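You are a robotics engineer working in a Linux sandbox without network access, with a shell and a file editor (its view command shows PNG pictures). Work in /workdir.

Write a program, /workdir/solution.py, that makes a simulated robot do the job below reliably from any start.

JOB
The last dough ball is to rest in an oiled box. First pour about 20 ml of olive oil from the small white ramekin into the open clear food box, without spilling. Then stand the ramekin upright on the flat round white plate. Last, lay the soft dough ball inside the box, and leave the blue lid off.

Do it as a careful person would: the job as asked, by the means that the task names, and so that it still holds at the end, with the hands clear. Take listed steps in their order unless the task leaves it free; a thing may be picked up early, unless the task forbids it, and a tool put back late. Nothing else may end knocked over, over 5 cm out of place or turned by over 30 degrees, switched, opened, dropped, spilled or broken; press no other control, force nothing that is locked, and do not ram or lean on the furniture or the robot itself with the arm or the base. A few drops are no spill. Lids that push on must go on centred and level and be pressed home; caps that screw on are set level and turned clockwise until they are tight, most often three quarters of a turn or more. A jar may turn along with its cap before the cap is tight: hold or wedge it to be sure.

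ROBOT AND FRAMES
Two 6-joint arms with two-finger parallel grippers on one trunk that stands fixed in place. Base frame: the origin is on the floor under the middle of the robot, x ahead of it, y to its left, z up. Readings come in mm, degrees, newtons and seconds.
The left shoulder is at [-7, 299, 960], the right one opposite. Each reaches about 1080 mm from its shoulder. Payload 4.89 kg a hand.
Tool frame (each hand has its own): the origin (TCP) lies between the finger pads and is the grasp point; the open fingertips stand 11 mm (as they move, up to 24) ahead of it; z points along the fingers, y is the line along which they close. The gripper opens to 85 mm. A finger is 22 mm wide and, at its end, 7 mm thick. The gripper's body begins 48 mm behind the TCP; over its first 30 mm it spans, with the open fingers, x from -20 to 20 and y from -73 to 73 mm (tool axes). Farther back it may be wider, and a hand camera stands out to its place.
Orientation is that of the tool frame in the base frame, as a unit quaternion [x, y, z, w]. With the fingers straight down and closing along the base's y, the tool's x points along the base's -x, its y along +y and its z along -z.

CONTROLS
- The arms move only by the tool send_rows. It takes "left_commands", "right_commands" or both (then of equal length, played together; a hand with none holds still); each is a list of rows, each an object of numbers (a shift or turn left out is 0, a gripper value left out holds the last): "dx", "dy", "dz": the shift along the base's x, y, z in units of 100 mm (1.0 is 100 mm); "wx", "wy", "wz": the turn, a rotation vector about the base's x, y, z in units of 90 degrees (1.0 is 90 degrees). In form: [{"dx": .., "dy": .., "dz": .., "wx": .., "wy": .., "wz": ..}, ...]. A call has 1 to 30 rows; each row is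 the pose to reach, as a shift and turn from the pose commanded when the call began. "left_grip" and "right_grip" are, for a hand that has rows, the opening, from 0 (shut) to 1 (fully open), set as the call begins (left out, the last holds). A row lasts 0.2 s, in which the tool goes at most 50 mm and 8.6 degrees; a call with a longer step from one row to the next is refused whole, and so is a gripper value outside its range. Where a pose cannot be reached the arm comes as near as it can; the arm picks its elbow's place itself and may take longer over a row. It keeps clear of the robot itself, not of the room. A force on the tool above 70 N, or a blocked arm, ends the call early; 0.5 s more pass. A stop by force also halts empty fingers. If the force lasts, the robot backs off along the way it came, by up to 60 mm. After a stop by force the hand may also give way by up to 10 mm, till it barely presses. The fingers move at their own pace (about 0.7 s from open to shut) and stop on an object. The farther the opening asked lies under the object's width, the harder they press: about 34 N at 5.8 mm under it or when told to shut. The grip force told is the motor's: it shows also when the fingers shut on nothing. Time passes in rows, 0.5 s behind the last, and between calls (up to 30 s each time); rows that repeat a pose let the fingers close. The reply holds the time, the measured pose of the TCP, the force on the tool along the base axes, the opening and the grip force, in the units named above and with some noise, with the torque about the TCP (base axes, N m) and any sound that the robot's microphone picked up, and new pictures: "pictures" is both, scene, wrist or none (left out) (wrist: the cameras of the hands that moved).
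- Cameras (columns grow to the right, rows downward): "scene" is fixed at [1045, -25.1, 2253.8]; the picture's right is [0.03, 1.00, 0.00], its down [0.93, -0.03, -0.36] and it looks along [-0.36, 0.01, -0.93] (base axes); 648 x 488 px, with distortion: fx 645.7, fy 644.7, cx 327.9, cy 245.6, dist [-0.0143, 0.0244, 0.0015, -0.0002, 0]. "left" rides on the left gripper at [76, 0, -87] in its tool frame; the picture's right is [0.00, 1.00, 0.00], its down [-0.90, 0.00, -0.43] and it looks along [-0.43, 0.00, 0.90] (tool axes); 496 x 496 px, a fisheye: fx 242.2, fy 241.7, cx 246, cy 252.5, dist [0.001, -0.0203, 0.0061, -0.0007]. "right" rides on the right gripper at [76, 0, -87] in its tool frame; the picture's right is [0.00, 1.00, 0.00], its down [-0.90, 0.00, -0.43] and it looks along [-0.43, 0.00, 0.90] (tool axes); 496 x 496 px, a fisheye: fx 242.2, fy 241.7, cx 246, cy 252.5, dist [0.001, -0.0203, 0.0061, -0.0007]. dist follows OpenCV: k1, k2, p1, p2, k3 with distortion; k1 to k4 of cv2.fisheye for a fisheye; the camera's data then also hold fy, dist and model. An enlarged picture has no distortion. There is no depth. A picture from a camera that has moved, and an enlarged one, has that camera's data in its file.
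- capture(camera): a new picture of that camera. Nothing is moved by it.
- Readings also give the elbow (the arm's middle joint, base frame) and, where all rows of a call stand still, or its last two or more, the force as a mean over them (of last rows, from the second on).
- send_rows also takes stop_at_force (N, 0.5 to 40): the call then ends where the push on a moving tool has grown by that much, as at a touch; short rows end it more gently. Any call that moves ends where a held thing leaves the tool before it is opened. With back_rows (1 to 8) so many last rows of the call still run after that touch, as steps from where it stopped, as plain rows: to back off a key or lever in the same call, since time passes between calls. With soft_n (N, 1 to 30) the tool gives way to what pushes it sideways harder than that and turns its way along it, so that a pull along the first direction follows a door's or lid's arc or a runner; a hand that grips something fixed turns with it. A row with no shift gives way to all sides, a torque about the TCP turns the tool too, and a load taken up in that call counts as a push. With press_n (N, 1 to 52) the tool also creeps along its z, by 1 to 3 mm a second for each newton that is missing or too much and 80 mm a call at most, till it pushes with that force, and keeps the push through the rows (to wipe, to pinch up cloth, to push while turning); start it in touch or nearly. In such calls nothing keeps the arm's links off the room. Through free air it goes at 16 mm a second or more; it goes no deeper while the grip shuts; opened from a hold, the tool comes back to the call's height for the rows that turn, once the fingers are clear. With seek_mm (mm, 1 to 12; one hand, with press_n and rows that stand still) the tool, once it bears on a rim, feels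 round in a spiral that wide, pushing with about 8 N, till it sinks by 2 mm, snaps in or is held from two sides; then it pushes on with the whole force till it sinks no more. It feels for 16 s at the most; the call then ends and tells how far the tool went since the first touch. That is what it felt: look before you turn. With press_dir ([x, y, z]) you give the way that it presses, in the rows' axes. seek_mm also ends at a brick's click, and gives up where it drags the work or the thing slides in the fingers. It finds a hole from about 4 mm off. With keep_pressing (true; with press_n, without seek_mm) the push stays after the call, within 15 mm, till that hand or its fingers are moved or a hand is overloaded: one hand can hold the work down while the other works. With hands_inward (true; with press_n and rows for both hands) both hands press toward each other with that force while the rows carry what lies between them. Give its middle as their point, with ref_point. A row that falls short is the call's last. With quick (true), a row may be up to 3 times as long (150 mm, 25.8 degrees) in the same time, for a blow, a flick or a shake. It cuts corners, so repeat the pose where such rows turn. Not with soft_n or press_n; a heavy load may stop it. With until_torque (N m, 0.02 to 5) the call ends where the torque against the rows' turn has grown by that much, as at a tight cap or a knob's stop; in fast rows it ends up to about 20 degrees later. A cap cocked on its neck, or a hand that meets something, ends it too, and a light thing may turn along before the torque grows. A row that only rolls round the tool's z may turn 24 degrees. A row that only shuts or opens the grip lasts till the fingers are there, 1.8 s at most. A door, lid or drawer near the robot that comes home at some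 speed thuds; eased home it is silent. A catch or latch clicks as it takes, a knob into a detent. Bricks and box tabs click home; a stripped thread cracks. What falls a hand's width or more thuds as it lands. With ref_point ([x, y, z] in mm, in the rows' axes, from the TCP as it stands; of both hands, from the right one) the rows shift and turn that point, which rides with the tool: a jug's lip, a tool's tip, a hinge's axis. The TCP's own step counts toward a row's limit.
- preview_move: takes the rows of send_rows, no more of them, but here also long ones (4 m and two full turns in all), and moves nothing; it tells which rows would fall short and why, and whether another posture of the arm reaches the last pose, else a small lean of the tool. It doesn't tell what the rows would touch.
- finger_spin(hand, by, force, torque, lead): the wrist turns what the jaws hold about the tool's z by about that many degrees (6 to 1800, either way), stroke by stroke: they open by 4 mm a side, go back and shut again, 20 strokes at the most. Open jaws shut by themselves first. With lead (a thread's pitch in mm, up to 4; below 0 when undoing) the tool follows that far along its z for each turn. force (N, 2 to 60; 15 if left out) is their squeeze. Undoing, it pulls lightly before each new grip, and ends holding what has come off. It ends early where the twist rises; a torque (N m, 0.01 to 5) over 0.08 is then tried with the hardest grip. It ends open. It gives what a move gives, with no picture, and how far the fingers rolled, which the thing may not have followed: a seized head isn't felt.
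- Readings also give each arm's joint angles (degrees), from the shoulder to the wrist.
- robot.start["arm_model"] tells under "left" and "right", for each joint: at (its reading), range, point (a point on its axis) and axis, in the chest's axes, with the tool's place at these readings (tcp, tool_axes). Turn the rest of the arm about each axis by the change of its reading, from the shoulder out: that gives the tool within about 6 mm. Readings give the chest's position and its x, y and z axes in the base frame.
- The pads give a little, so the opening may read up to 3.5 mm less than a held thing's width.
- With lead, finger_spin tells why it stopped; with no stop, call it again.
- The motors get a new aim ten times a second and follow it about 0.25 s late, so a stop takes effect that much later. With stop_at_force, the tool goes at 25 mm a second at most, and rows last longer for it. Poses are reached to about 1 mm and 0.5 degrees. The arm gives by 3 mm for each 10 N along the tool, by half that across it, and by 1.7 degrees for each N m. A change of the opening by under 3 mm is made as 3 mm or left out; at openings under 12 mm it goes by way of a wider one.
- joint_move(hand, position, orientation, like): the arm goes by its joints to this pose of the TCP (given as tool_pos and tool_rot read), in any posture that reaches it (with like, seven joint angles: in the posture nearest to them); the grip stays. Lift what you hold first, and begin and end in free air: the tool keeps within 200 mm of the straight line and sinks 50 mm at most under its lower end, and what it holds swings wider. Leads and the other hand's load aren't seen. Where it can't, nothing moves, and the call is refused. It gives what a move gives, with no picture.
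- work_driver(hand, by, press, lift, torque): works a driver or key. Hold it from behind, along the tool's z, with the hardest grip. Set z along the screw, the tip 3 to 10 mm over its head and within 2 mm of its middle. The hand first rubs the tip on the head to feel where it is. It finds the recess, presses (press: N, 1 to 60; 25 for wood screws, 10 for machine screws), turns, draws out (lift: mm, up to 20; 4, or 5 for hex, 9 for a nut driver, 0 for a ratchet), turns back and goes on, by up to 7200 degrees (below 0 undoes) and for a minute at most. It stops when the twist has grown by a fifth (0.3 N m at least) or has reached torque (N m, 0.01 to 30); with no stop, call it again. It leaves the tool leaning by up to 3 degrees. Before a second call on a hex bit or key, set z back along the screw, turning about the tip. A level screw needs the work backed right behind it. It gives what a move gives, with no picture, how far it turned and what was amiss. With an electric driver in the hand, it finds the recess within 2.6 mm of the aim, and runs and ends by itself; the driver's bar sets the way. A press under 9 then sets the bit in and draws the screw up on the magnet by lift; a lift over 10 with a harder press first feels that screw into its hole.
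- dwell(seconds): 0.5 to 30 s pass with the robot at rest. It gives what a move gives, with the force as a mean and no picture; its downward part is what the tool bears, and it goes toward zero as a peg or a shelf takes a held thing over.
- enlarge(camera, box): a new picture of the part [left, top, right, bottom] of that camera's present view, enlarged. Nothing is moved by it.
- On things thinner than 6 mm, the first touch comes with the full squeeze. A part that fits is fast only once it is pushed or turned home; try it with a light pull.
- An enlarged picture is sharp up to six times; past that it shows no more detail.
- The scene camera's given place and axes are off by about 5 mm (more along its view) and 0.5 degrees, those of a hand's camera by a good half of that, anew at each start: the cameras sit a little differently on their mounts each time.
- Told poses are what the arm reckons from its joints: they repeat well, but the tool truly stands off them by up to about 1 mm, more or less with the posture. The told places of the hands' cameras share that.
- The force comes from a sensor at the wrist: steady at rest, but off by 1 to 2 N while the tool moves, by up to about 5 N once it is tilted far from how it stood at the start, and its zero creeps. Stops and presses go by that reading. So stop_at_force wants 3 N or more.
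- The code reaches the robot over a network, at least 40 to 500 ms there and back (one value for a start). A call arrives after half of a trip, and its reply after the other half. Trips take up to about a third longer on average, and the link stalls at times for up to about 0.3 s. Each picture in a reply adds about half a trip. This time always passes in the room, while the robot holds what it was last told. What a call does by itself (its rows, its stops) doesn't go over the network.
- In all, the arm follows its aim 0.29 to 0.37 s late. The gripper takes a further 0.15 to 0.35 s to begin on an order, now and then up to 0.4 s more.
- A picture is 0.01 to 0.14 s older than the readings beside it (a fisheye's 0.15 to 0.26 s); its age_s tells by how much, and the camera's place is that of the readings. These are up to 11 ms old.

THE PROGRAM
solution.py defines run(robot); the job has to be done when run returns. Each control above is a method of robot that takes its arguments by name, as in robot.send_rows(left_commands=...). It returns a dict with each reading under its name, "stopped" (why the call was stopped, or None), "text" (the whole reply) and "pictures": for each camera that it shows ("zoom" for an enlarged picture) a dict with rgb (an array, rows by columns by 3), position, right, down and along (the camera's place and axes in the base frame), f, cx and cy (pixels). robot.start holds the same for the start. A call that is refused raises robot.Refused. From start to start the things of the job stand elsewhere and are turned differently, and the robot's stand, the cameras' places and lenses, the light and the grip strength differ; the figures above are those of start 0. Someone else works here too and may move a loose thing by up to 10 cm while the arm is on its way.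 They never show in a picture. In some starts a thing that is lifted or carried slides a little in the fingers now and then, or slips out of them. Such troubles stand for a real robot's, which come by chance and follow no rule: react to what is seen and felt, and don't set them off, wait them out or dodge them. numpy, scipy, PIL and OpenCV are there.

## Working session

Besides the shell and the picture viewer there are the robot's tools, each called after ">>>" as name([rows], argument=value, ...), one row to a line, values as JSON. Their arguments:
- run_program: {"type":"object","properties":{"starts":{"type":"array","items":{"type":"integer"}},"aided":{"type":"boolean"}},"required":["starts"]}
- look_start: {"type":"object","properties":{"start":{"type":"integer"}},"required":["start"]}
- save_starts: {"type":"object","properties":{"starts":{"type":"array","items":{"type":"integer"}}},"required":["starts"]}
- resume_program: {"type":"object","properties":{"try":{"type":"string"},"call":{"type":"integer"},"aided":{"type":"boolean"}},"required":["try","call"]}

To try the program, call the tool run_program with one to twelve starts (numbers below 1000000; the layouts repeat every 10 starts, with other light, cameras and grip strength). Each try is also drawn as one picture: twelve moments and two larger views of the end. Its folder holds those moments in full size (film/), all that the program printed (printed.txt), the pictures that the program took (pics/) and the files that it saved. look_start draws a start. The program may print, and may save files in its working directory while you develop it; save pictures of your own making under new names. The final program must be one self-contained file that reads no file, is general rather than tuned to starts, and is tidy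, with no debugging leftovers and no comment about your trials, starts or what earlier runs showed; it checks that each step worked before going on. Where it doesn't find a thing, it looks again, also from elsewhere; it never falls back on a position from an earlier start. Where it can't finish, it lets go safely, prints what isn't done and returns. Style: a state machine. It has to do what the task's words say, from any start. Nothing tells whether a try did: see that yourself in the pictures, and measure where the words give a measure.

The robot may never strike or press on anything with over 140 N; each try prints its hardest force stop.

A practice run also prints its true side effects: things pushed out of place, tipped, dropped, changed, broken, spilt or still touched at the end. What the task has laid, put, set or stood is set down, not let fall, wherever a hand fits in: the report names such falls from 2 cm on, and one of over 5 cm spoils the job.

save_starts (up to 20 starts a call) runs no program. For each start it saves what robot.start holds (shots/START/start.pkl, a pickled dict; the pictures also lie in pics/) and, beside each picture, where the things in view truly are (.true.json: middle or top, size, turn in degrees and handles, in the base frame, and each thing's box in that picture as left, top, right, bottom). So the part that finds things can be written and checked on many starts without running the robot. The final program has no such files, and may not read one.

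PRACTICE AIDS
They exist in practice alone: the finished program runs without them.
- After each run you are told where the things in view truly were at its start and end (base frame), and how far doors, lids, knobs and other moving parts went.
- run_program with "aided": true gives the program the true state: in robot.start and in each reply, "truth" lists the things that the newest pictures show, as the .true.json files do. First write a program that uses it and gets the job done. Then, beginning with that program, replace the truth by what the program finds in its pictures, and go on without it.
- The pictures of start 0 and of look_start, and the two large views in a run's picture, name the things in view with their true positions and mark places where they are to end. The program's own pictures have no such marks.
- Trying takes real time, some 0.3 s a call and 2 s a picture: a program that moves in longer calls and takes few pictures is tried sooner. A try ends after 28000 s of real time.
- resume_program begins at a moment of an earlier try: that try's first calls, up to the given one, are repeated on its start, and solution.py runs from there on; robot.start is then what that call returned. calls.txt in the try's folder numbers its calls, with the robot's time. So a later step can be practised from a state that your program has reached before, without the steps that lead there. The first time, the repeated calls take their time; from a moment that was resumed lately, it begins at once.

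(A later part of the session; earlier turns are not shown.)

```bash
cd /workdir && sed -n 420,830p solution.py
```

```text
            value = self.strength(edge, lines, normals[:, None]) * (1 - 0.5 * (offsets / reach) ** 2)
            seen.append(lines[np.arange(len(lines)), value.argmax(1)])
            counts.append(soft(np.maximum(value.max(1), 0), 0.012) * sample(self.clear, pixels))
        return np.concatenate(seen), np.concatenate(counts)

    def misses(self, x, seen):
        pixels, normals = map(np.concatenate, zip(*self.outlines(x)))
        return ((seen - pixels) * normals).sum(1)

    def refine(self, x):
        for reach in (9, 6, 4, 3):
            seen, counts = self.marks(x, reach)
            x = least_squares(lambda p: np.r_[self.misses(p, seen) * counts, 0.1 * (p - x)],
                              x, loss='soft_l1', f_scale=reach / 5, max_nfev=8).x
        return x

    def best(self, span):
        return max(map(self.refine, [np.zeros(5), *self.rough_poses(span)]),
                   key=lambda x: self.support(x) @ [1, 1, 1, 1, 0.3, 0.3])


def fit_cup(view, guess, fingers, span):
    """The held ramekin's pose, or None unless the picture bears out its first four edges."""
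    fit = CupFit(view, guess, fingers)
    x = fit.best(span)
    return fit.cup(x) if fit.support(x)[:4].min() > 0.68 else None


def oil_volume(tilt, level):
    """Oil in the tilted ramekin with its surface `level` above the middle of the floor."""
    x = (np.arange(200) + 0.5) / 100 * POOL_RADIUS - POOL_RADIUS
    depth = (level + x * np.sin(np.radians(tilt))) / np.cos(np.radians(tilt))
    return float((np.maximum(depth, 0) * 2 * np.sqrt(POOL_RADIUS ** 2 - x * x)).sum() * POOL_RADIUS / 1e5)


def tilt_to_keep(volume):
    """The tilt at which the ramekin keeps this much oil and lets the rest run over its lip."""
    tilts = np.arange(88.0, -1, -1)
    lip_levels = LIP_HEIGHT * np.cos(np.radians(tilts)) - LIP_RADIUS * np.sin(np.radians(tilts))
    return float(np.interp(volume, list(map(oil_volume, tilts, lip_levels)), tilts))


def shoreline(height, wet):
    """The height that best parts the wet pixels below it from the dry ones above it."""
    order = np.argsort(height)
    return height[order][np.cumsum(np.where(wet[order], 1, -1)).argmax()]


def oil_level(height, green, white):
    """The height at which the oil's tint sets in on a surface; None unless it shows wet and dry."""
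    if len(height) < 600:
        return None
    level = shoreline(height, green > white + 0.09)
    dry = (height > level + 1) & (height < level + 5)
    if min(dry.sum(), (height < level).sum()) < 200:
        return None
    near = np.abs(height - level) < 4
    return shoreline(height[near], green[near] > np.median(green[dry]) + 0.04)


def oil_readings(view, cup):
    """The oil in the tilted ramekin, read off its edge on the floor and on the wall where they show."""
    pixels = np.stack(np.meshgrid(*(np.arange(n) for n in view.size)), -1).reshape(-1, 2)
    rays = view.rays(pixels)
    eye = view.origin - cup.rim
    eye_up, ray_up = eye @ cup.axis, rays @ cup.axis
    eye_flat, ray_flat = eye - eye_up * cup.axis, rays - np.outer(ray_up, cup.axis)

    def radius_at(height):
        return np.linalg.norm(eye_flat + ray_flat * ((height - eye_up) / ray_up)[:, None], axis=1)

    a, b, c = (ray_flat ** 2).sum(1), ray_flat @ eye_flat, eye_flat @ eye_flat - CUP_BORE ** 2
    to_wall = (np.sqrt(np.maximum(b * b - a * c, 0)) - b) / a
    to_floor = (CUP_FLOOR - eye_up) / ray_up
    hits = view.origin + rays * np.minimum(to_wall, to_floor)[:, None]
    height = hits[:, 2] - (cup.rim + CUP_FLOOR * cup.axis)[2]
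    depth = (hits - cup.rim) @ cup.axis

    green = blur(view.log[..., 1] - view.log[..., 2], 1.0).ravel()
    clear = off_gripper(view).ravel()
    seen = clear & (radius_at(-3.0) < CUP_BORE - 1)
    white = np.median(green[(np.abs(radius_at(-1.0) - CUP_WALL_RADIUS) < 1) & clear])
    floor = seen & (radius_at(CUP_FLOOR) < CUP_BORE - 3)
    wall = seen & (depth > CUP_FLOOR + 3) & (depth < CUP_STEP)
    levels = [oil_level(height[part], green[part], white) for part in (floor, wall)]
    return [oil_volume(angle_between(cup.axis, UP), level) for level in levels if level is not None]


# ---------------------------------------------------------------- the robot

class Setback(Exception):
    """A step went wrong, but may work at another try."""


class Unfinished(Exception):
    """The job can't go on."""


class Pose(namedtuple('Pose', 'pos rot')):
    """A pose of a TCP."""

    def shifted(self, shift):
        return Pose(self.pos + shift, self.rot)

    def at_height(self, z):
        return Pose(at_height(self.pos, z), self.rot)

    def to_base(self, cup):
        return Cup(self.pos + self.rot.apply(cup.rim), self.rot.apply(cup.axis))

    def to_tool(self, cup):
        return Cup(self.rot.inv().apply(cup.rim - self.pos), self.rot.inv().apply(cup.axis))


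def tool_turn(yaw, lean=0.0):
    """Fingers down, then leant toward the heading `yaw`; the camera is on the opposite side."""
    return turn(UP, yaw) * turn([0, 1, 0], -lean) * FINGERS_DOWN


def viewpoint(target, yaw, slant, distance):
    """The pose from which a hand's camera sees `target` past the fingers, `slant` off the vertical."""
    rot = tool_turn(yaw, max(slant - 20.0, 0.0))
    sight = np.sin(np.radians(slant)) * heading(yaw) - np.cos(np.radians(slant)) * UP
    return Pose(target - distance * sight - rot.apply(CAMERA_ON_TOOL), rot)


def eased(count):
    """Fractions of a move that starts and ends gently."""
    t = np.arange(1, count + 1) / count
    return t * t * (3 - 2 * t)


class Cell:
    """The robot with its latest readings, its hands and its cameras."""

    def __init__(self, robot):
        self.robot, self.reply = robot, robot.start
        self.left, self.right = Hand(self, 'left'), Hand(self, 'right')
        self.lenses = {name: View(picture) for name, picture in robot.start['pictures'].items()}
        self.offsets = {name: np.zeros(3) for name in self.lenses}  # from its told place, in its own axes
        self.mounts = {}
        for hand in (self.left, self.right):
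            lens, (pos, rot) = self.lenses[hand.side], hand.pose
            self.mounts[hand.side] = hand, rot.inv().apply(lens.origin - pos), rot.inv().apply(lens.axes)

    def call(self, control, **arguments):
        self.reply = {**self.reply, **getattr(self.robot, control)(**arguments)}
        return self.reply

    def wait(self, seconds):
        self.call('dwell', seconds=seconds)

    def lens(self, camera):
        """The geometry of a camera's whole view, as it stands now."""
        lens = self.lenses[camera]
        if camera in self.mounts:
            hand, origin, axes = self.mounts[camera]
            lens.origin, lens.axes = hand.pose.pos + hand.pose.rot.apply(origin), hand.pose.rot.apply(axes)
        return lens

    def view(self, camera, picture):
        view = View(picture)
        view.origin += self.offsets[camera] @ self.lens(camera).axes
        return view

    def picture(self, camera):
        return self.view(camera, self.call('capture', camera=camera)['pictures'][camera])

    def close_up(self, camera, point, radius):
        """An enlarged view of the ball of this radius round a point, or the whole view."""
        lens = self.lens(camera)
        outline = lens.project(point + radius * ring(unit(point - lens.origin), 24))
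        low, high = np.maximum(outline.min(0), 0), np.minimum(outline.max(0), lens.size)
        if (high - low).min() < 40 or (high - low).max() > 0.75 * lens.size[0]:
            return self.picture(camera)
        try:
            reply = self.call('enlarge', camera=camera, box=[int(v) for v in (*low, *high)])
        except self.robot.Refused:
            return self.picture(camera)
        return self.view(camera, reply['pictures']['zoom'])


class Hand:
    """One arm. `aim` is the commanded pose, from which the rows of a call are counted."""

    def __init__(self, cell, side):
        self.cell, self.side = cell, side
        self.aim = self.pose

    def reading(self, name):
        return self.cell.reply[f'{self.side}_{name}']

    @property
    def pose(self):
        return Pose(np.array(self.reading('tool_pos'), float), Rotation.from_quat(self.reading('tool_rot')))

    @property
    def opening(self):
        return self.reading('gripper_width')

    def lift_force(self):
        """Upward force on the tool at rest."""
        self.cell.wait(0.6)
        return self.reading('mean force')[2]

    def rows(self, poses):
        steps = [np.r_[(pos - self.aim.pos) / 100, (rot * self.aim.rot.inv()).as_rotvec(degrees=True) / 90]
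                 for pos, rot in poses]
        return [dict(zip(('dx', 'dy', 'dz', 'wx', 'wy', 'wz'), map(float, step))) for step in steps]

    def reaches(self, *poses):
        """Whether the arm can go through these poses, one after the other."""
        try:
            reply = self.cell.robot.preview_move(**{f'{self.side}_commands': self.rows(poses)})
        except self.cell.robot.Refused:
            return False
        return 'every row is in reach' in reply['text']

    def follow(self, poses, opening=None, hold=2, **options):
        """Plays the poses as rows; False if the hand was stopped or fell short."""
        poses = list(poses) + [poses[-1]] * hold
        if opening is not None:
            options[f'{self.side}_grip'] = opening / FULL_OPENING
        for first in range(0, len(poses), 30):
            chunk = poses[first:first + 30]
            reply = self.cell.call('send_rows', **{f'{self.side}_commands': self.rows(chunk)}, **options)
            short = 'out of reach' in reply['text'] or np.linalg.norm(self.pose.pos - chunk[-1].pos) > 25
            if reply['stopped'] or short:
                self.aim = self.pose
                return False
            self.aim = chunk[-1]
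        return True

    def go(self, goal, speed=220.0, spin=38.0, **options):
        """Moves in a straight line at up to `speed` mm/s and `spin` degrees/s; False if it fell short."""
        shift, twist = goal.pos - self.aim.pos, (goal.rot * self.aim.rot.inv()).as_rotvec(degrees=True)
        count = int(np.ceil(1.5 * max(np.linalg.norm(shift) / speed, np.linalg.norm(twist) / spin, 1e-3) / ROW_TIME))
        return self.follow([Pose(self.aim.pos + t * shift, turn(twist, t) * self.aim.rot)
                            for t in eased(count)], **options)

    def move(self, goal, **options):
        """A straight move that has to arrive."""
        if not self.reaches(goal):
            raise Setback(f'the {self.side} hand cannot reach its goal')
        if not self.go(goal, **options):
            raise Setback(f"the {self.side} hand fell short ({self.cell.reply['stopped'] or 'out of reach'})")

    def touch(self, goal, force, speed):
        """Goes toward the goal till it feels this force; False if it felt nothing."""
        self.go(goal, speed=speed, stop_at_force=force)
        return bool(self.cell.reply['stopped'])

    def set_opening(self, opening, seconds=1.2):
        return self.follow([self.aim], opening=opening, hold=int(seconds / ROW_TIME))

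    def above(self, z):
        """The hand's pose raised to this height, and drawn toward the shoulder as far as that takes."""
        back = unit(at_height(PIVOT[self.side] - self.aim.pos[:2], 0))
        poses = [self.aim.at_height(z).shifted(way * back) for way in (0, 20, 40, 60, 90)]
        return next((pose for pose in poses if self.reaches(pose.shifted(-10 * back))), poses[-1])

    def rise(self, z, speed):
        if self.aim.pos[2] < z - 5:
            self.go(self.above(z), speed=speed)

    def travel(self, goal, **options):
        """Goes to a pose by way of the free air above the things; False if it can't."""
        top = max(CRUISE_Z, goal.pos[2])
        route = [goal.at_height(top)] + [goal] * bool(top > goal.pos[2])
        if self.aim.pos[2] < CRUISE_Z - 5:
            route.insert(0, self.above(CRUISE_Z))
        return self.reaches(*route) and all(self.go(pose, **options) for pose in route)

    def park(self):
        self.travel(Pose(np.array(PARK[self.side]), tool_turn(0)))


# ---------------------------------------------------------------- keeping track of the things

# A finder's score counts from `sure` on; at the thing's known place, where a hand may hide much
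# of it, from `faint` on.
Thing = namedtuple('Thing', 'name finder z radius sure faint')
BOX = Thing('food box', find_box, BOX_RIM_Z - 20, 120.0, 0.64, 0.38)
PLATE = Thing('plate', find_plate, PLATE_RIM_Z, 105.0, 0.76, 0.42)
RAMEKIN = Thing('ramekin', find_cup, TABLE_Z + 35, 55.0, 0.66, 0.45)
DOUGH = Thing('dough ball', find_dough, DOUGH_EDGE_Z, 85.0, 0.76, 0.55)


class Tracker(dict):
    """Where each thing was last seen, and the ways to look for it again."""

    def __init__(self, cell):
        super().__init__()
        self.cell, self.moves = cell, Counter()

    def unmoved(self, thing, found):
        """Each further move has to be larger to count, or views that disagree would never settle."""
        slack = UNMOVED + 4 * self.moves[thing]
        turned = abs((found.yaw - self[thing].yaw + 90) % 180 - 90) if thing is BOX else 0
        return gap(found.xy, self[thing].xy) < slack and turned < 0.75 * slack

    def spot(self, thing, camera, near, reach=MOVED_AT_MOST):
        """The thing as one camera shows it within reach of a place, or None."""
        view = self.cell.close_up(camera, at_height(near, thing.z), thing.radius + 0.8 * reach)
        nothing = Sighting(near, 0.0, 0.0)
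        best = next(thing.finder(view, near, reach), nothing)
        if thing in self:
            same = best
            if not self.unmoved(thing, best):
                same = next(thing.finder(view, self[thing].xy, UNMOVED / 2), nothing)
            if self.unmoved(thing, same) and same.score >= max(thing.faint, best.score - 0.1):
                return same
        return best if best.score >= thing.sure else None

    def first_sight(self, thing, cameras):
        for camera in cameras:
            found = self.spot(thing, camera, self[thing].xy)
            if found:
                return found
        raise Setback(f'the {thing.name} is out of sight')

    def stations(self, thing, hand, views):
        """Takes a free hand's camera to one station after another."""
        for view in views:
            if hand.travel(viewpoint(at_height(self[thing].xy, thing.z), *view), opening=FULL_OPENING):
                yield hand.side

    def locate(self, thing, hand, views):
        """Measures a thing's place with a free hand's camera."""
        self[thing] = self.first_sight(thing, self.stations(thing, hand, views))

    def correct(self, thing, camera):
        """Measures a thing's place again from where the camera is, and returns the change."""
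        before, self[thing] = self[thing], self.first_sight(thing, [camera])
        return gap(before.xy, self[thing].xy)

    def watch(self, thing, hand):
        """Posts a free hand where its camera sees a thing from the side."""
        return self.first_sight(thing, chain(self.stations(thing, hand, SIDE_VIEWS[hand.side]), ['scene']))

    def moved(self, thing, cameras, free_hand=None):
        """Whether a thing has been moved since it was last seen; notes its new place."""
        if free_hand:
            cameras = chain(cameras, self.stations(thing, free_hand, SIDE_VIEWS[free_hand.side]))
        found = self.first_sight(thing, cameras)
        if self.unmoved(thing, found):
            return False
        self[thing] = found
        self.moves[thing] += 1
        return True

    def overviews(self):
        """Yields the scene camera, then each hand's camera from places high over the table."""
        yield 'scene'
        for lean in (5.0, 25.0):
            for hand in (self.cell.left, self.cell.right):
                for y in np.sign(PARK[hand.side][1]) * np.array([330.0, 120.0]):
                    if hand.travel(Pose(np.array([560.0, y, 1300.0]), tool_turn(0, lean)), opening=FULL_OPENING):
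                        yield hand.side
                hand.park()
            yield 'scene'

    def search(self, thing):
        """Finds a thing anywhere on the table. Both hands have to be free."""
        self.pop(thing, None)
        for camera in self.overviews():
            for candidate in list(thing.finder(self.cell.picture(camera), np.array(TABLE_MIDDLE), np.inf))[:3]:
                found = self.spot(thing, camera, candidate.xy, 40.0)
                if found:
                    self[thing] = found
                    if camera != 'scene':
                        getattr(self.cell, camera).park()
                    return
        raise Unfinished(f'the {thing.name} is nowhere to be seen')

    def align_scene_camera(self, rough):
        """Takes the scene camera's error from the places it gave for things measured since."""
        errors = [xy - self[thing].xy for thing, xy in rough.items() if gap(xy, self[thing].xy) < 28]
        if errors:
            self.cell.offsets['scene'] -= self.cell.lens('scene').axes @ at_height(np.mean(errors, 0), 0)

    def align_hand_camera(self, hand):
        """Takes a hand camera's error along its view from how large the ramekin looks on the table."""
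        if self.cell.offsets[hand.side].any():
            return
        for camera in self.stations(RAMEKIN, hand, CUP_VIEWS):
            near = self[RAMEKIN].xy
            view = self.cell.close_up(camera, at_height(near, RAMEKIN.z), RAMEKIN.radius + 0.8 * MOVED_AT_MOST)
            told, shifts, scores = view.origin, np.arange(-24, 25, 4.0), []
            for shift in shifts:
                view.origin = told + shift * self.cell.lens(camera).axes[2]
                scores.append(next(find_cup(view, near, MOVED_AT_MOST), Sighting(near, 0.0, 0.0)).score)
            if max(scores) > 0.85:
                weights = np.maximum(np.array(scores) - max(scores) + 0.12, 0)
                self.cell.offsets[camera][2] = np.average(shifts, weights=weights) + 1
                return

    def inside_box(self, point):
        """How far within the box's rim a point lies, seen from above; negative outside."""
        length, width, corner = BOX_RIM
        local = turn(UP, -self[BOX].yaw).apply(at_height(point[:2] - self[BOX].xy, 0))
        over = np.abs(local[:2]) - [length - corner, width - corner]
        return corner - np.linalg.norm(np.maximum(over, 0)) - min(over.max(), 0)


# ---------------------------------------------------------------- the job

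POUR, STAND, LAY = 'pour the oil into the box', 'stand the ramekin on the plate', 'lay the dough in the box'


def cup_pose(held, rim, lip_heading, tilt=0.0):
```

```bash
cd /workdir && sed -n 830,1218p solution.py
```

```text
def cup_pose(held, rim, lip_heading, tilt=0.0):
    """The pose that puts the held ramekin's rim there, tilted away from the fingers."""
    lip = unit(np.cross(held.axis, np.cross([0, 1, 0], held.axis)))
    in_tool = Rotation.from_matrix(np.column_stack([lip, np.cross(held.axis, lip), held.axis]))
    rot = turn(UP, lip_heading) * turn([0, 1, 0], tilt) * in_tool.inv()
    return Pose(rim - rot.apply(held.rim), rot)


class Pinch(namedtuple('Pinch', 'yaw lean roll')):
    """How the right hand stands over the dough: leant toward `yaw`, then rolled about its fingers."""

    def pose(self, xy, tip_z, opening=PINCH_GAP):
        """The pose that puts the fingertips there."""
        rot = tool_turn(self.yaw, self.lean) * turn(UP, -self.roll)
        ahead = np.interp(opening, [0, 20, 40, 60, 85], [24.0, 23.7, 21.8, 18.3, 11.0])
        return Pose(at_height(xy, tip_z) - ahead * rot.apply(UP), rot)


class Job:
    """The state machine. Each state returns the next one; a setback leads back to `survey`."""

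    def __init__(self, robot):
        self.cell = Cell(robot)
        self.left, self.right = self.cell.left, self.cell.right
        self.things = Tracker(self.cell)
        self.to_do = [POUR, STAND, LAY]
        self.held = None     # the ramekin in the left tool's frame, while it is held
        self.pinch = None    # the right hand's way of holding the dough, while it is held
        self.lifted = None   # the right hand's pose high over the place where it last took the dough
        self.oil_at_first = self.oil_left = None
        self.stroke = None   # the left hand's pose at the end of its last pouring stroke

    def work(self):
        state, visits = self.survey, Counter()
        while state:
            visits[state] += 1
            if visits[state] > MOST_VISITS:
                raise Unfinished('too many tries')
            try:
                state = state()
            except (Setback, self.cell.robot.Refused) as trouble:
                print(f'Setback: {trouble}.')
                state = self.survey

    def let_go(self):
        """Sets down what the hands hold, opens them and draws them back."""
        if self.held:
            if self.grips_wall():
                self.put_ramekin_back()
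            self.left.set_opening(CUP_OPENING)
        if self.pinch:
            if self.grips_dough():
                self.put_dough_back()
            self.right.set_opening(RELEASE_OPEN, 2.0)
        self.held = self.pinch = self.stroke = None
        for hand in (self.left, self.right):
            hand.rise(CARRY_Z, 50)
            hand.park()

    def survey(self):
        """Finds the things, with both hands out of the way, and goes on where the job stands."""
        things = self.things
        self.let_go()
        for thing in (BOX, DOUGH) + (PLATE, RAMEKIN) * (STAND in self.to_do):
            things.search(thing)
        if STAND not in self.to_do:
            return self.check_dough
        if POUR not in self.to_do:
            return self.check_ramekin
        rough = {thing: things[thing].xy for thing in (PLATE, BOX)}
        things.align_hand_camera(self.right)
        things.locate(BOX, self.right, TOP_VIEWS)
        things.watch(BOX, self.right)
        things.align_hand_camera(self.left)
        things.locate(PLATE, self.left, TOP_VIEWS)
        things.align_scene_camera(rough)
        return self.look_at_ramekin

    # ------------------------------------------------------------ holding the ramekin

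    def grips_wall(self):
        return WALL_OPENINGS[0] < self.left.opening < WALL_OPENINGS[1]

    def cup_now(self):
        return self.left.pose.to_base(self.held)

    def level_pose(self, xy, z, lip_heading=None):
        """The held ramekin upright with its rim there; unless told, the hand keeps its heading."""
        if lip_heading is None:
            lip_heading = bearing(self.left.aim.rot.apply([0, 1, 0]))
        return cup_pose(self.held, at_height(xy, z), lip_heading)

    def look_in_hand(self):
        """Measures how the ramekin sits between the fingers, and returns the picture."""
        if not self.grips_wall():
            raise Setback('the ramekin is not between the fingers')
        for span in (9.0, 6.0, 13.0, 18.0):
            guess = self.cup_now()
            view = self.cell.close_up('left', guess.rim - 14 * guess.axis, 47.0 + max(span, 9.0))
            cup = fit_cup(view, guess, self.left.pose.pos, span)
            if cup:
                break
        else:
            raise Setback('the ramekin cannot be made out between the fingers')
        self.held = self.left.pose.to_tool(cup)
        return view

    def check_hold(self):
        self.look_in_hand()
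        if (self.held.rim[2] - CUP_AS_GRIPPED.rim[2] > SLIDE_AT_MOST
                or angle_between(self.held.axis, CUP_AS_GRIPPED.axis) > SWING_AT_MOST):
            raise Setback('the ramekin has slid too far in the fingers')

    def put_ramekin_back(self):
        """Lowers the ramekin at its old place, or on the plate if something stands there now."""
        things, rim = self.things, self.cup_now().rim
        place = things[RAMEKIN].xy
        if things.inside_box(place) > -60 or gap(place, things[PLATE].xy) < PLATE_RADIUS + CUP_RADIUS:
            place = things[PLATE].xy
        if gap(rim, place) > UNMOVED:
            self.left.go(self.level_pose(rim, CARRY_Z), speed=80, spin=20)
            self.left.go(self.level_pose(place, CARRY_Z), speed=140)
        self.left.touch(self.level_pose(place, TABLE_Z + CUP_HEIGHT - 10), 4, 20)

    def grip_pose(self, lip_heading, above=0.0):
        return cup_pose(CUP_AS_GRIPPED, at_height(self.things[RAMEKIN].xy, TABLE_Z + CUP_HEIGHT + above), lip_heading)

    def choose_lip_heading(self):
        """A side to pinch the ramekin from that is in reach and as clear of the box's wall as can be."""
        def room(angle):
            return min(abs(self.things.inside_box(self.grip_pose(angle).pos)), 50)

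        headings = LIP_HEADING + np.array([0, 25, -25, 50, -50, 80, -80, 110, -110])
        for angle in sorted(headings, key=room, reverse=True):
            if self.left.reaches(*(self.grip_pose(angle, above) for above in (80, 0, 140))):
                return angle
        raise Unfinished('the ramekin is out of reach')

    def look_at_ramekin(self):
        self.things.locate(RAMEKIN, self.left, CUP_VIEWS)
        return self.take_ramekin

    def take_ramekin(self):
        hand, things = self.left, self.things
        lip_heading = self.choose_lip_heading()
        hand.move(self.grip_pose(lip_heading, 80), opening=CUP_OPENING)
        if things.correct(RAMEKIN, 'left') > UNMOVED:
            return self.take_ramekin
        hand.move(self.grip_pose(lip_heading, 36), speed=100)
        if things.moved(RAMEKIN, ['left']):
            return self.look_at_ramekin
        if hand.touch(self.grip_pose(lip_heading), 6, 35):
            raise Setback('the fingers met something on their way down')
        self.held = CUP_AS_GRIPPED
        hand.set_opening(0, 1.6)
        self.check_hold()
        hand.move(hand.aim.shifted(15 * UP), speed=25)
        self.check_hold()
        hand.move(self.level_pose(things[RAMEKIN].xy, CARRY_Z), speed=80)
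        self.check_hold()
        return self.carry_to_box if POUR in self.to_do else self.stand_ramekin

    # ------------------------------------------------------------ pouring

    def lip_place(self, tilt):
        """As near the box's middle as the arm can hold the lip at this tilt, and the lip's heading."""
        home = PIVOT['left'] - self.things[BOX].xy
        short = max(np.linalg.norm(home) - (LEVEL_REACH + REACH_PER_DEGREE * tilt), 8.0)
        return self.things[BOX].xy + short * unit(home), bearing(home)

    def pour_pose(self, tilt):
        """The lip at its place and the ramekin's foot just higher than the box."""
        (xy, lip_heading), a = self.lip_place(tilt), np.radians(tilt)
        lip = at_height(xy, CARRY_Z - (CUP_HEIGHT + 20) * (1 - np.cos(a)))
        rim = lip - CUP_RADIUS * (np.cos(a) * heading(lip_heading) - np.sin(a) * UP)
        return cup_pose(self.held, rim, lip_heading, tilt)

    def tip(self, tilt, rate):
        """Tips the ramekin over the box, either way, at up to `rate` degrees/s."""
        start = angle_between(self.cup_now().axis, UP)
        count = max(int(np.ceil(1.5 * abs(tilt - start) / rate / ROW_TIME)), 1)
        if not (self.left.go(self.pour_pose(start), speed=80, spin=12, hold=0)
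                and self.left.follow([self.pour_pose(start + t * (tilt - start)) for t in eased(count)])):
            raise Setback('the left hand was stopped while it tipped the ramekin')

    def box_moved(self):
        return self.things.moved(BOX, ['right', 'scene'], self.right)

    def carry_to_box(self):
        self.box_moved()
        self.left.move(self.pour_pose(0), speed=140)
        self.check_hold()
        return self.carry_to_box if self.box_moved() else self.gauge_oil

    def read_oil(self):
        """The oil in the ramekin, tipped a little but well short of running over, once two readings agree."""
        rough = self.oil_left
        if rough is None:
            rough = max(oil_readings(self.look_in_hand(), self.cup_now()), default=0.0)
        first_tilt, readings = np.clip(tilt_to_keep(rough) - 12, 0, GAUGE_TILT), []
        for tilt in first_tilt + np.array([0, 0, 4, 7]):
            self.tip(tilt, 20)
            self.cell.wait(1.5)
            readings = (readings + oil_readings(self.look_in_hand(), self.cup_now()))[-2:]
            if len(readings) == 2 and np.ptp(readings) < 5.5:
                return float(np.mean(readings))
        raise Setback('the oil in the ramekin cannot be gauged')

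    def gauge_oil(self):
        self.oil_left = self.read_oil()
        if self.oil_at_first is None:
            self.oil_at_first = self.oil_left
        if self.oil_at_first - self.oil_left < OIL_WANTED - OIL_SHORT_AT_MOST:
            return self.pour
        self.to_do.remove(POUR)
        self.tip(0, 12)
        return self.stand_ramekin

    def pour(self):
        """One stroke, aimed a little shy. A later one allows for how far the last one missed."""
        tilt = tilt_to_keep(self.oil_at_first - OIL_WANTED + 0.7)
        if self.stroke:
            reached = angle_between(self.stroke.to_base(self.held).axis, UP)
            tilt += np.clip(reached - tilt_to_keep(self.oil_left), -3, 5)
        brink = tilt_to_keep(self.oil_left) - 5
        if self.things.inside_box(self.lip_place(brink)[0]) < 15:
            raise Unfinished('the box is too far away to pour into')
        if not self.left.reaches(*map(self.pour_pose, np.linspace(brink, tilt, 4))):
            raise Setback('the arm cannot tip the ramekin that far')
        self.tip(brink, 12)
        self.check_hold()
        if self.box_moved():
            self.tip(0, 12)
            return self.carry_to_box
        self.tip(tilt, 4)
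        self.cell.wait(4.5)
        self.stroke = self.left.pose
        return self.gauge_oil

    # ------------------------------------------------------------ the plate

    def plate_moved(self):
        return self.things.moved(PLATE, ['scene', 'left', 'right'], self.right)

    def stand_ramekin(self):
        hand, things = self.left, self.things
        self.plate_moved()
        for lip_heading in LIP_HEADING + np.array([0, 25, -25, 50, -50]):
            if hand.reaches(*(self.level_pose(things[PLATE].xy, z, lip_heading) for z in (CARRY_Z, PLATE_RIM_Z))):
                break
        hand.move(self.level_pose(things[PLATE].xy, CARRY_Z, lip_heading), speed=160)
        self.look_in_hand()
        if self.plate_moved():
            return self.stand_ramekin
        hand.move(self.level_pose(things[PLATE].xy, PLATE_RIM_Z + CUP_HEIGHT + 12), speed=80)
        if self.plate_moved():
            hand.move(self.level_pose(self.cup_now().rim, CARRY_Z), speed=80)
            return self.stand_ramekin
        touched = hand.touch(self.level_pose(things[PLATE].xy, TABLE_Z + CUP_HEIGHT - 10), 4, 14)
        if not touched or self.cup_now().rim[2] > PLATE_FLOOR_Z + CUP_HEIGHT + 13:
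            raise Setback('the ramekin did not come down on the floor of the plate')
        things[RAMEKIN] = things[PLATE]
        hand.set_opening(CUP_OPENING)
        self.held = None
        hand.move(hand.aim.shifted(70 * UP), speed=60)
        return self.check_ramekin

    def check_ramekin(self):
        things = self.things
        things.locate(PLATE, self.left, TOP_VIEWS)
        things.locate(RAMEKIN, self.left, CUP_VIEWS)
        if gap(things[RAMEKIN].xy, things[PLATE].xy) > OFF_MIDDLE_AT_MOST:
            return self.take_ramekin
        self.to_do.remove(STAND)
        return self.look_at_dough

    # ------------------------------------------------------------ the dough

    def grips_dough(self):
        return self.right.reading('grasp_force') > 3

    def put_dough_back(self):
        """Lowers the dough at its old place."""
        hand, place = self.right, self.things[DOUGH].xy
        if gap(hand.aim.pos, place) > 40:
            hand.rise(self.lifted.pos[2], 60)
            hand.go(self.lifted, speed=140)
        hand.touch(self.pinch.pose(place, PINCH_Z), LAY_FORCE, 35)

    def choose_pinch(self):
        """The least lean that reaches the dough. Dough that a pinch has made oval is pinched lengthwise."""
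        dough = self.things[DOUGH]
        yaw = bearing(dough.xy - PIVOT['right']) - 8
        roll = (dough.yaw - yaw) % 180 - 90 if self.lifted else 0.0
        for lean in LEANS:
            pinch = Pinch(yaw, lean, roll if lean < 10 else 0.0)
            if self.right.reaches(*(pinch.pose(dough.xy + 8 * heading(yaw)[:2], PINCH_Z + z) for z in (95, -6))):
                return pinch
        raise Unfinished('the dough is out of reach')

    def look_at_dough(self):
        things = self.things
        things.locate(BOX, self.right, TOP_VIEWS)
        things.locate(DOUGH, self.right, DOUGH_VIEWS)
        aside = things.watch(BOX, self.left)
        if gap(aside.xy, things[BOX].xy) < 2 * UNMOVED:
            things[BOX] = things[BOX]._replace(xy=(things[BOX].xy + aside.xy) / 2)
        return self.take_dough

    def take_dough(self):
        hand, things = self.right, self.things
        pinch = self.choose_pinch()
        hand.move(pinch.pose(things[DOUGH].xy, DOUGH_TOP_Z + 62, PINCH_OPEN), opening=PINCH_OPEN)
        if things.correct(DOUGH, 'right') > UNMOVED:
            return self.take_dough
        xy = things[DOUGH].xy
        hand.move(pinch.pose(xy, DOUGH_TOP_Z + 10, PINCH_OPEN), speed=100)
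        if things.moved(DOUGH, ['right', 'left', 'scene']):
            return self.look_at_dough
        unloaded = hand.lift_force()
        down, tip_z = pinch.pose(xy, PINCH_Z, PINCH_OPEN), PINCH_Z - 2
        if hand.touch(down, 25, 35):
            tip_z += hand.pose.pos[2] - down.pos[2] + 4
        if tip_z > DOUGH_TOP_Z:
            raise Setback('the fingers met something hard')
        self.pinch = pinch
        hand.go(pinch.pose(xy, tip_z), speed=10, opening=PINCH_GAP, hold=12)
        self.lifted = hand.above(pinch.pose(xy, DOUGH_CARRY_Z).pos[2])
        hand.move(hand.aim.shifted(45 * UP), speed=30)
        if unloaded - hand.lift_force() < DOUGH_WEIGHS_AT_LEAST or not self.grips_dough():
            raise Setback('the dough did not come up')
        hand.move(self.lifted, speed=80)
        return self.lay_dough

    def check_carrying(self):
        if not self.grips_dough():
            raise Setback('the dough has slipped out of the fingers')

    def lay_dough(self):
        hand, things, cameras = self.right, self.things, ['left', 'scene']
        self.check_carrying()
        things.moved(BOX, cameras, self.left)
        box = things[BOX]
        yaws = [box.yaw - self.pinch.roll + half + skew
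                for half in (-360, -180, 0, 180) for skew in (-DOUGH_SKEW, DOUGH_SKEW)]
        for yaw in sorted(yaws, key=lambda angle: abs(angle - self.pinch.yaw)):
            over = self.pinch._replace(yaw=yaw)
            if hand.reaches(over.pose(box.xy, DOUGH_CARRY_Z), over.pose(box.xy, PINCH_Z)):
                break
        hand.move(over.pose(box.xy, DOUGH_CARRY_Z), speed=140, spin=25)
        if things.moved(BOX, cameras, self.left):
            return self.lay_dough
        loaded = hand.lift_force()
        self.check_carrying()
        hand.move(over.pose(box.xy, BOX_RIM_Z + 45), speed=60)
        hand.touch(over.pose(box.xy, BOX_FLOOR_Z + 15), LAY_FORCE, 35)
        if hand.pose.pos[2] > over.pose(box.xy, BOX_RIM_Z - 12).pos[2]:
            raise Setback('the dough did not go down into the box')
        resting = hand.aim
        for _ in range(3):
            hand.set_opening(RELEASE_OPEN, 2.0)
            hand.go(resting.shifted(20 * UP), speed=20)
            if hand.lift_force() - loaded > DOUGH_WEIGHS_AT_LEAST:
                break
            hand.go(resting, speed=20)
        self.pinch, things[DOUGH] = None, box
        hand.move(resting.shifted(110 * UP), speed=40)
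        return self.check_dough

    def check_dough(self):
        things = self.things
        things.locate(BOX, self.right, TOP_VIEWS)
        things.locate(DOUGH, self.right, TOP_VIEWS[:1] + DOUGH_VIEWS)
        if gap(things[DOUGH].xy, things[BOX].xy) > OFF_MIDDLE_AT_MOST:
            return self.look_at_dough
        self.to_do.remove(LAY)
        return None


def run(robot):
    job = Job(robot)
    try:
        job.work()
    except Unfinished as reason:
        print(f'Giving up: {reason}.')
    job.let_go()
    if job.oil_at_first is not None:
        print(f'Oil poured: {job.oil_at_first - job.oil_left:.1f} of {job.oil_at_first:.1f} ml.')
    print('Not done: ' + '; '.join(job.to_do) + '.' if job.to_do else 'All done.')
```

>>> run_program(starts=[300,4411,52222,633,7744,88855,966,10777,211888,3299,450001,777773])

```text
start 300: the program ran to its end; ended at 275 s after 192 calls; force stops 0; side effects: none; picture: runs/038_start300/film.png
truly, at the start (base frame, mm): oil ramekin middle [679.0, 12.0, 923.0], turned 70.0 degrees; food box middle [607.0, -184.0, 934.0], turned -2.0 degrees; side plate middle [650.0, 230.0, 910.0], turned -90.0 degrees; dough ball middle [885.0, -229.0, 917.0]
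truly, at the end (base frame, mm): oil ramekin middle [653.0, 230.0, 929.0], turned 65.0 degrees; food box middle [607.0, -184.0, 934.0], turned -2.0 degrees; side plate middle [650.0, 230.0, 910.0], turned -90.0 degrees; dough ball middle [609.0, -184.0, 921.0]; lid middle [650.0, -450.0, 918.0], turned -90.0 degrees
Setback: the ramekin has slid too far in the fingers.
Oil poured: 21.5 of 39.6 ml.
All done.

start 4411: the program ran to its end; ended at 252 s after 145 calls; force stops 0; side effects: none; picture: runs/038_start4411/film.png
truly, at the start (base frame, mm): oil ramekin middle [590.0, 100.0, 923.0], turned -90.0 degrees; food box middle [535.0, -72.0, 934.0], turned 76.0 degrees; side plate middle [563.0, 269.0, 910.0], turned -83.0 degrees; dough ball middle [835.0, -179.0, 917.0]; lid middle [600.0, -400.0, 918.0], turned -90.0 degrees
truly, at the end (base frame, mm): oil ramekin middle [565.0, 271.0, 929.0], turned -90.0 degrees; food box middle [535.0, -72.0, 934.0], turned 76.0 degrees; side plate middle [563.0, 269.0, 910.0], turned -83.0 degrees; dough ball middle [535.0, -70.0, 921.0]; lid middle [600.0, -400.0, 918.0], turned -90.0 degrees; basil sprig middle [720.0, 476.0, 989.0], turned -85.0 degrees; basil sprig middle [762.0, 413.0, 997.0], turned -111.0 degrees; basil sprig middle [753.0, 504.0, 999.0], turned -103.0 degrees
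truly, parts that move: kitchen scale tare button slides from 0 (shut) to 2 (open) mm: -0 at the start, -0 to -0 on the way, -0 at the end
Oil poured: 20.3 of 38.4 ml.
All done.

start 52222: the program ran to its end; ended at 202 s after 145 calls; force stops 0; side effects: none; picture: runs/038_start52222/film.png
truly, at the start (base frame, mm): oil ramekin middle [666.0, 70.0, 923.0], turned -66.0 degrees; food box middle [653.0, -129.0, 934.0], turned -33.0 degrees; side plate middle [645.0, 308.0, 910.0], turned -90.0 degrees; dough ball middle [935.0, -229.0, 917.0]
truly, at the end (base frame, mm): oil ramekin middle [646.0, 311.0, 929.0], turned -66.0 degrees; food box middle [653.0, -129.0, 934.0], turned -33.0 degrees; side plate middle [645.0, 308.0, 910.0], turned -90.0 degrees; dough ball middle [655.0, -129.0, 922.0]
truly, parts that move: kitchen scale tare button slides from 0 (shut) to 2 (open) mm: -0 at the start, -0 to -0 on the way, -0 at the end
Oil poured: 19.1 of 38.9 ml.
All done.

start 633: the program ran to its end; ended at 221 s after 148 calls; force stops 0; side effects: none; picture: runs/038_start633/film.png
truly, at the start (base frame, mm): oil ramekin middle [736.0, 69.0, 923.0], turned 163.0 degrees; food box middle [686.0, -149.0, 934.0], turned 82.0 degrees; side plate middle [632.0, 326.0, 910.0], turned 87.0 degrees; dough ball middle [935.0, -279.0, 917.0]
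truly, at the end (base frame, mm): oil ramekin middle [630.0, 326.0, 929.0], turned 168.0 degrees; food box middle [686.0, -149.0, 934.0], turned 82.0 degrees; side plate middle [632.0, 326.0, 910.0], turned 87.0 degrees; dough ball middle [683.0, -142.0, 920.0]
truly, parts that move: kitchen scale tare button slides from 0 (shut) to 2 (open) mm: -0 at the start, -0 to -0 on the way, -0 at the end
Oil poured: 21.6 of 37.9 ml.
All done.

start 7744: the program ran to its end; ended at 207 s after 145 calls; force stops 0; side effects: none; picture: runs/038_start7744/film.png
truly, at the start (base frame, mm): oil ramekin middle [682.0, 78.0, 923.0], turned 179.0 degrees; food box middle [591.0, -130.0, 934.0], turned -54.0 degrees; side plate middle [580.0, 417.0, 910.0], turned 174.0 degrees; dough ball middle [885.0, -179.0, 917.0]; basil sprig middle [812.0, 413.0, 997.0], turned -111.0 degrees; basil sprig middle [770.0, 476.0, 989.0], turned -85.0 degrees; lid middle [650.0, -400.0, 918.0], turned -90.0 degrees; basil sprig middle [803.0, 504.0, 999.0], turned -103.0 degrees
truly, at the end (base frame, mm): oil ramekin middle [581.0, 419.0, 929.0], turned 175.0 degrees; food box middle [591.0, -130.0, 934.0], turned -54.0 degrees; side plate middle [580.0, 417.0, 910.0], turned 174.0 degrees; dough ball middle [593.0, -131.0, 921.0]; lid middle [650.0, -400.0, 918.0], turned -90.0 degrees
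truly, parts that move: kitchen scale tare button slides from 0 (shut) to 2 (open) mm: -0 at the start, -0 to -0 on the way, -0 at the end
Oil poured: 20.3 of 39.1 ml.
All done.

start 88855: the program ran to its end; ended at 234 s after 146 calls; force stops 0; side effects: none; picture: runs/038_start88855/film.png
truly, at the start (base frame, mm): oil ramekin middle [715.0, 61.0, 923.0], turned -57.0 degrees; food box middle [641.0, -173.0, 934.0], turned 168.0 degrees; side plate middle [641.0, 320.0, 910.0], turned 6.0 degrees; dough ball middle [935.0, -179.0, 917.0]; lid middle [700.0, -400.0, 918.0], turned -90.0 degrees
truly, at the end (base frame, mm): oil ramekin middle [638.0, 321.0, 929.0], turned -55.0 degrees; food box middle [644.0, -171.0, 934.0], turned 167.0 degrees; side plate middle [641.0, 320.0, 910.0], turned 6.0 degrees; dough ball middle [643.0, -168.0, 920.0]
truly, parts that move: kitchen scale tare button slides from 0 (shut) to 2 (open) mm: -0 at the start, -0 to -0 on the way, -0 at the end
Oil poured: 19.3 of 38.4 ml.
All done.

start 966: the program ran to its end; ended at 208 s after 144 calls; force stops 0; side effects: none; picture: runs/038_start966/film.png
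truly, at the start (base frame, mm): oil ramekin middle [642.0, -6.0, 923.0], turned 94.0 degrees; food box middle [639.0, -205.0, 934.0], turned 79.0 degrees; side plate middle [607.0, 240.0, 910.0], turned 89.0 degrees; dough ball middle [885.0, -229.0, 917.0]; lid middle [650.0, -450.0, 918.0], turned -90.0 degrees
truly, at the end (base frame, mm): oil ramekin middle [608.0, 243.0, 929.0], turned 97.0 degrees; food box middle [641.0, -204.0, 934.0], turned 79.0 degrees; side plate middle [607.0, 240.0, 910.0], turned 89.0 degrees; dough ball middle [642.0, -201.0, 922.0]; lid middle [650.0, -450.0, 918.0], turned -90.0 degrees
truly, parts that move: kitchen scale tare button slides from 0 (shut) to 2 (open) mm: -0 at the start, -0 to -0 on the way, -0 at the end
Oil poured: 20.7 of 38.9 ml.
All done.

start 10777: the program ran to its end; ended at 208 s after 143 calls; force stops 0; side effects: none; picture: runs/038_start10777/film.png
truly, at the start (base frame, mm): oil ramekin middle [615.0, -43.0, 923.0], turned 78.0 degrees; food box middle [547.0, -254.0, 934.0], turned 10.0 degrees; side plate middle [527.0, 199.0, 910.0], turned 96.0 degrees; dough ball middle [835.0, -279.0, 917.0]; lid middle [600.0, -500.0, 918.0], turned -90.0 degrees; basil sprig middle [762.0, 313.0, 997.0], turned -111.0 degrees; basil sprig middle [720.0, 376.0, 989.0], turned -85.0 degrees
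truly, at the end (base frame, mm): oil ramekin middle [528.0, 198.0, 929.0], turned 77.0 degrees; food box middle [547.0, -254.0, 934.0], turned 10.0 degrees; side plate middle [527.0, 199.0, 910.0], turned 96.0 degrees; dough ball middle [548.0, -257.0, 921.0]; lid middle [600.0, -500.0, 918.0], turned -90.0 degrees; basil sprig middle [720.0, 376.0, 989.0], turned -85.0 degrees; basil sprig middle [753.0, 404.0, 999.0], turned -103.0 degrees; basil sprig middle [762.0, 313.0, 997.0], turned -111.0 degrees
truly, parts that move: kitchen scale tare button slides from 0 (shut) to 2 (open) mm: -0 at the start, -0 to -0 on the way, -0 at the end
Oil poured: 19.2 of 39.2 ml.
All done.

start 211888: the program ran to its end; ended at 216 s after 143 calls; force stops 0; side effects: none; picture: runs/038_start211888/film.png
truly, at the start (base frame, mm): oil ramekin middle [547.0, 222.0, 923.0], turned -145.0 degrees; food box middle [527.0, -105.0, 934.0], turned -96.0 degrees; side plate middle [524.0, 447.0, 910.0], turned 93.0 degrees; dough ball middle [835.0, -179.0, 917.0]; lid middle [600.0, -400.0, 918.0], turned -90.0 degrees
truly, at the end (base frame, mm): oil ramekin middle [527.0, 446.0, 929.0], turned -153.0 degrees; food box middle [528.0, -105.0, 934.0], turned -96.0 degrees; side plate middle [524.0, 447.0, 910.0], turned 93.0 degrees; dough ball middle [530.0, -105.0, 921.0]; lid middle [600.0, -400.0, 918.0], turned -90.0 degrees; basil sprig middle [720.0, 476.0, 989.0], turned -85.0 degrees; basil sprig middle [762.0, 413.0, 997.0], turned -111.0 degrees; basil sprig middle [753.0, 504.0, 999.0], turned -103.0 degrees
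truly, parts that move: kitchen scale tare button slides from 0 (shut) to 2 (open) mm: -0 at the start, -0 to -0 on the way, -0 at the end
Oil poured: 20.5 of 38.3 ml.
All done.

start 3299: the program ran to its end; ended at 211 s after 143 calls; force stops 0; side effects: none; picture: runs/038_start3299/film.png
truly, at the start (base frame, mm): oil ramekin middle [676.0, -26.0, 923.0], turned 159.0 degrees; food box middle [609.0, -253.0, 934.0], turned 49.0 degrees; side plate middle [650.0, 180.0, 910.0], turned -90.0 degrees; dough ball middle [885.0, -279.0, 917.0]; lid middle [650.0, -500.0, 918.0], turned -90.0 degrees
truly, at the end (base frame, mm): oil ramekin middle [652.0, 180.0, 929.0], turned 150.0 degrees; food box middle [612.0, -253.0, 934.0], turned 49.0 degrees; side plate middle [650.0, 180.0, 910.0], turned -90.0 degrees; dough ball middle [614.0, -253.0, 920.0]; lid middle [650.0, -500.0, 918.0], turned -90.0 degrees
truly, parts that move: kitchen scale tare button slides from 0 (shut) to 2 (open) mm: -0 at the start, -0 to -0 on the way, -0 at the end
Oil poured: 21.1 of 38.1 ml.
All done.

start 450001: the program ran to its end; ended at 214 s after 143 calls; force stops 0; side effects: none; picture: runs/038_start450001/film.png
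truly, at the start (base frame, mm): oil ramekin middle [590.0, 100.0, 923.0], turned -90.0 degrees; food box middle [535.0, -72.0, 934.0], turned 76.0 degrees; side plate middle [563.0, 269.0, 910.0], turned -83.0 degrees; dough ball middle [835.0, -179.0, 917.0]; lid middle [600.0, -400.0, 918.0], turned -90.0 degrees
truly, at the end (base frame, mm): oil ramekin middle [564.0, 272.0, 929.0], turned -86.0 degrees; food box middle [537.0, -70.0, 934.0], turned 76.0 degrees; side plate middle [563.0, 269.0, 910.0], turned -83.0 degrees; dough ball middle [532.0, -65.0, 920.0]; lid middle [600.0, -400.0, 918.0], turned -90.0 degrees; basil sprig middle [720.0, 476.0, 989.0], turned -85.0 degrees; basil sprig middle [762.0, 413.0, 997.0], turned -111.0 degrees; basil sprig middle [753.0, 504.0, 999.0], turned -103.0 degrees
truly, parts that move: kitchen scale tare button slides from 0 (shut) to 2 (open) mm: -0 at the start, -0 to -0 on the way, -0 at the end
Oil poured: 19.4 of 38.5 ml.
All done.

start 777773: the program ran to its end; ended at 238 s after 154 calls; force stops 0; side effects: none; picture: runs/038_start777773/film.png
truly, at the start (base frame, mm): oil ramekin middle [736.0, 69.0, 923.0], turned 163.0 degrees; food box middle [686.0, -149.0, 934.0], turned 82.0 degrees; side plate middle [632.0, 326.0, 910.0], turned 87.0 degrees; dough ball middle [935.0, -279.0, 917.0]
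truly, at the end (base frame, mm): oil ramekin middle [632.0, 330.0, 929.0], turned 166.0 degrees; food box middle [686.0, -149.0, 934.0], turned 82.0 degrees; side plate middle [632.0, 326.0, 910.0], turned 87.0 degrees; dough ball middle [689.0, -147.0, 922.0]
truly, parts that move: kitchen scale tare button slides from 0 (shut) to 2 (open) mm: -0 at the start, -0 to -0 on the way, -0 at the end
Oil poured: 20.2 of 39.2 ml.
All done.
```

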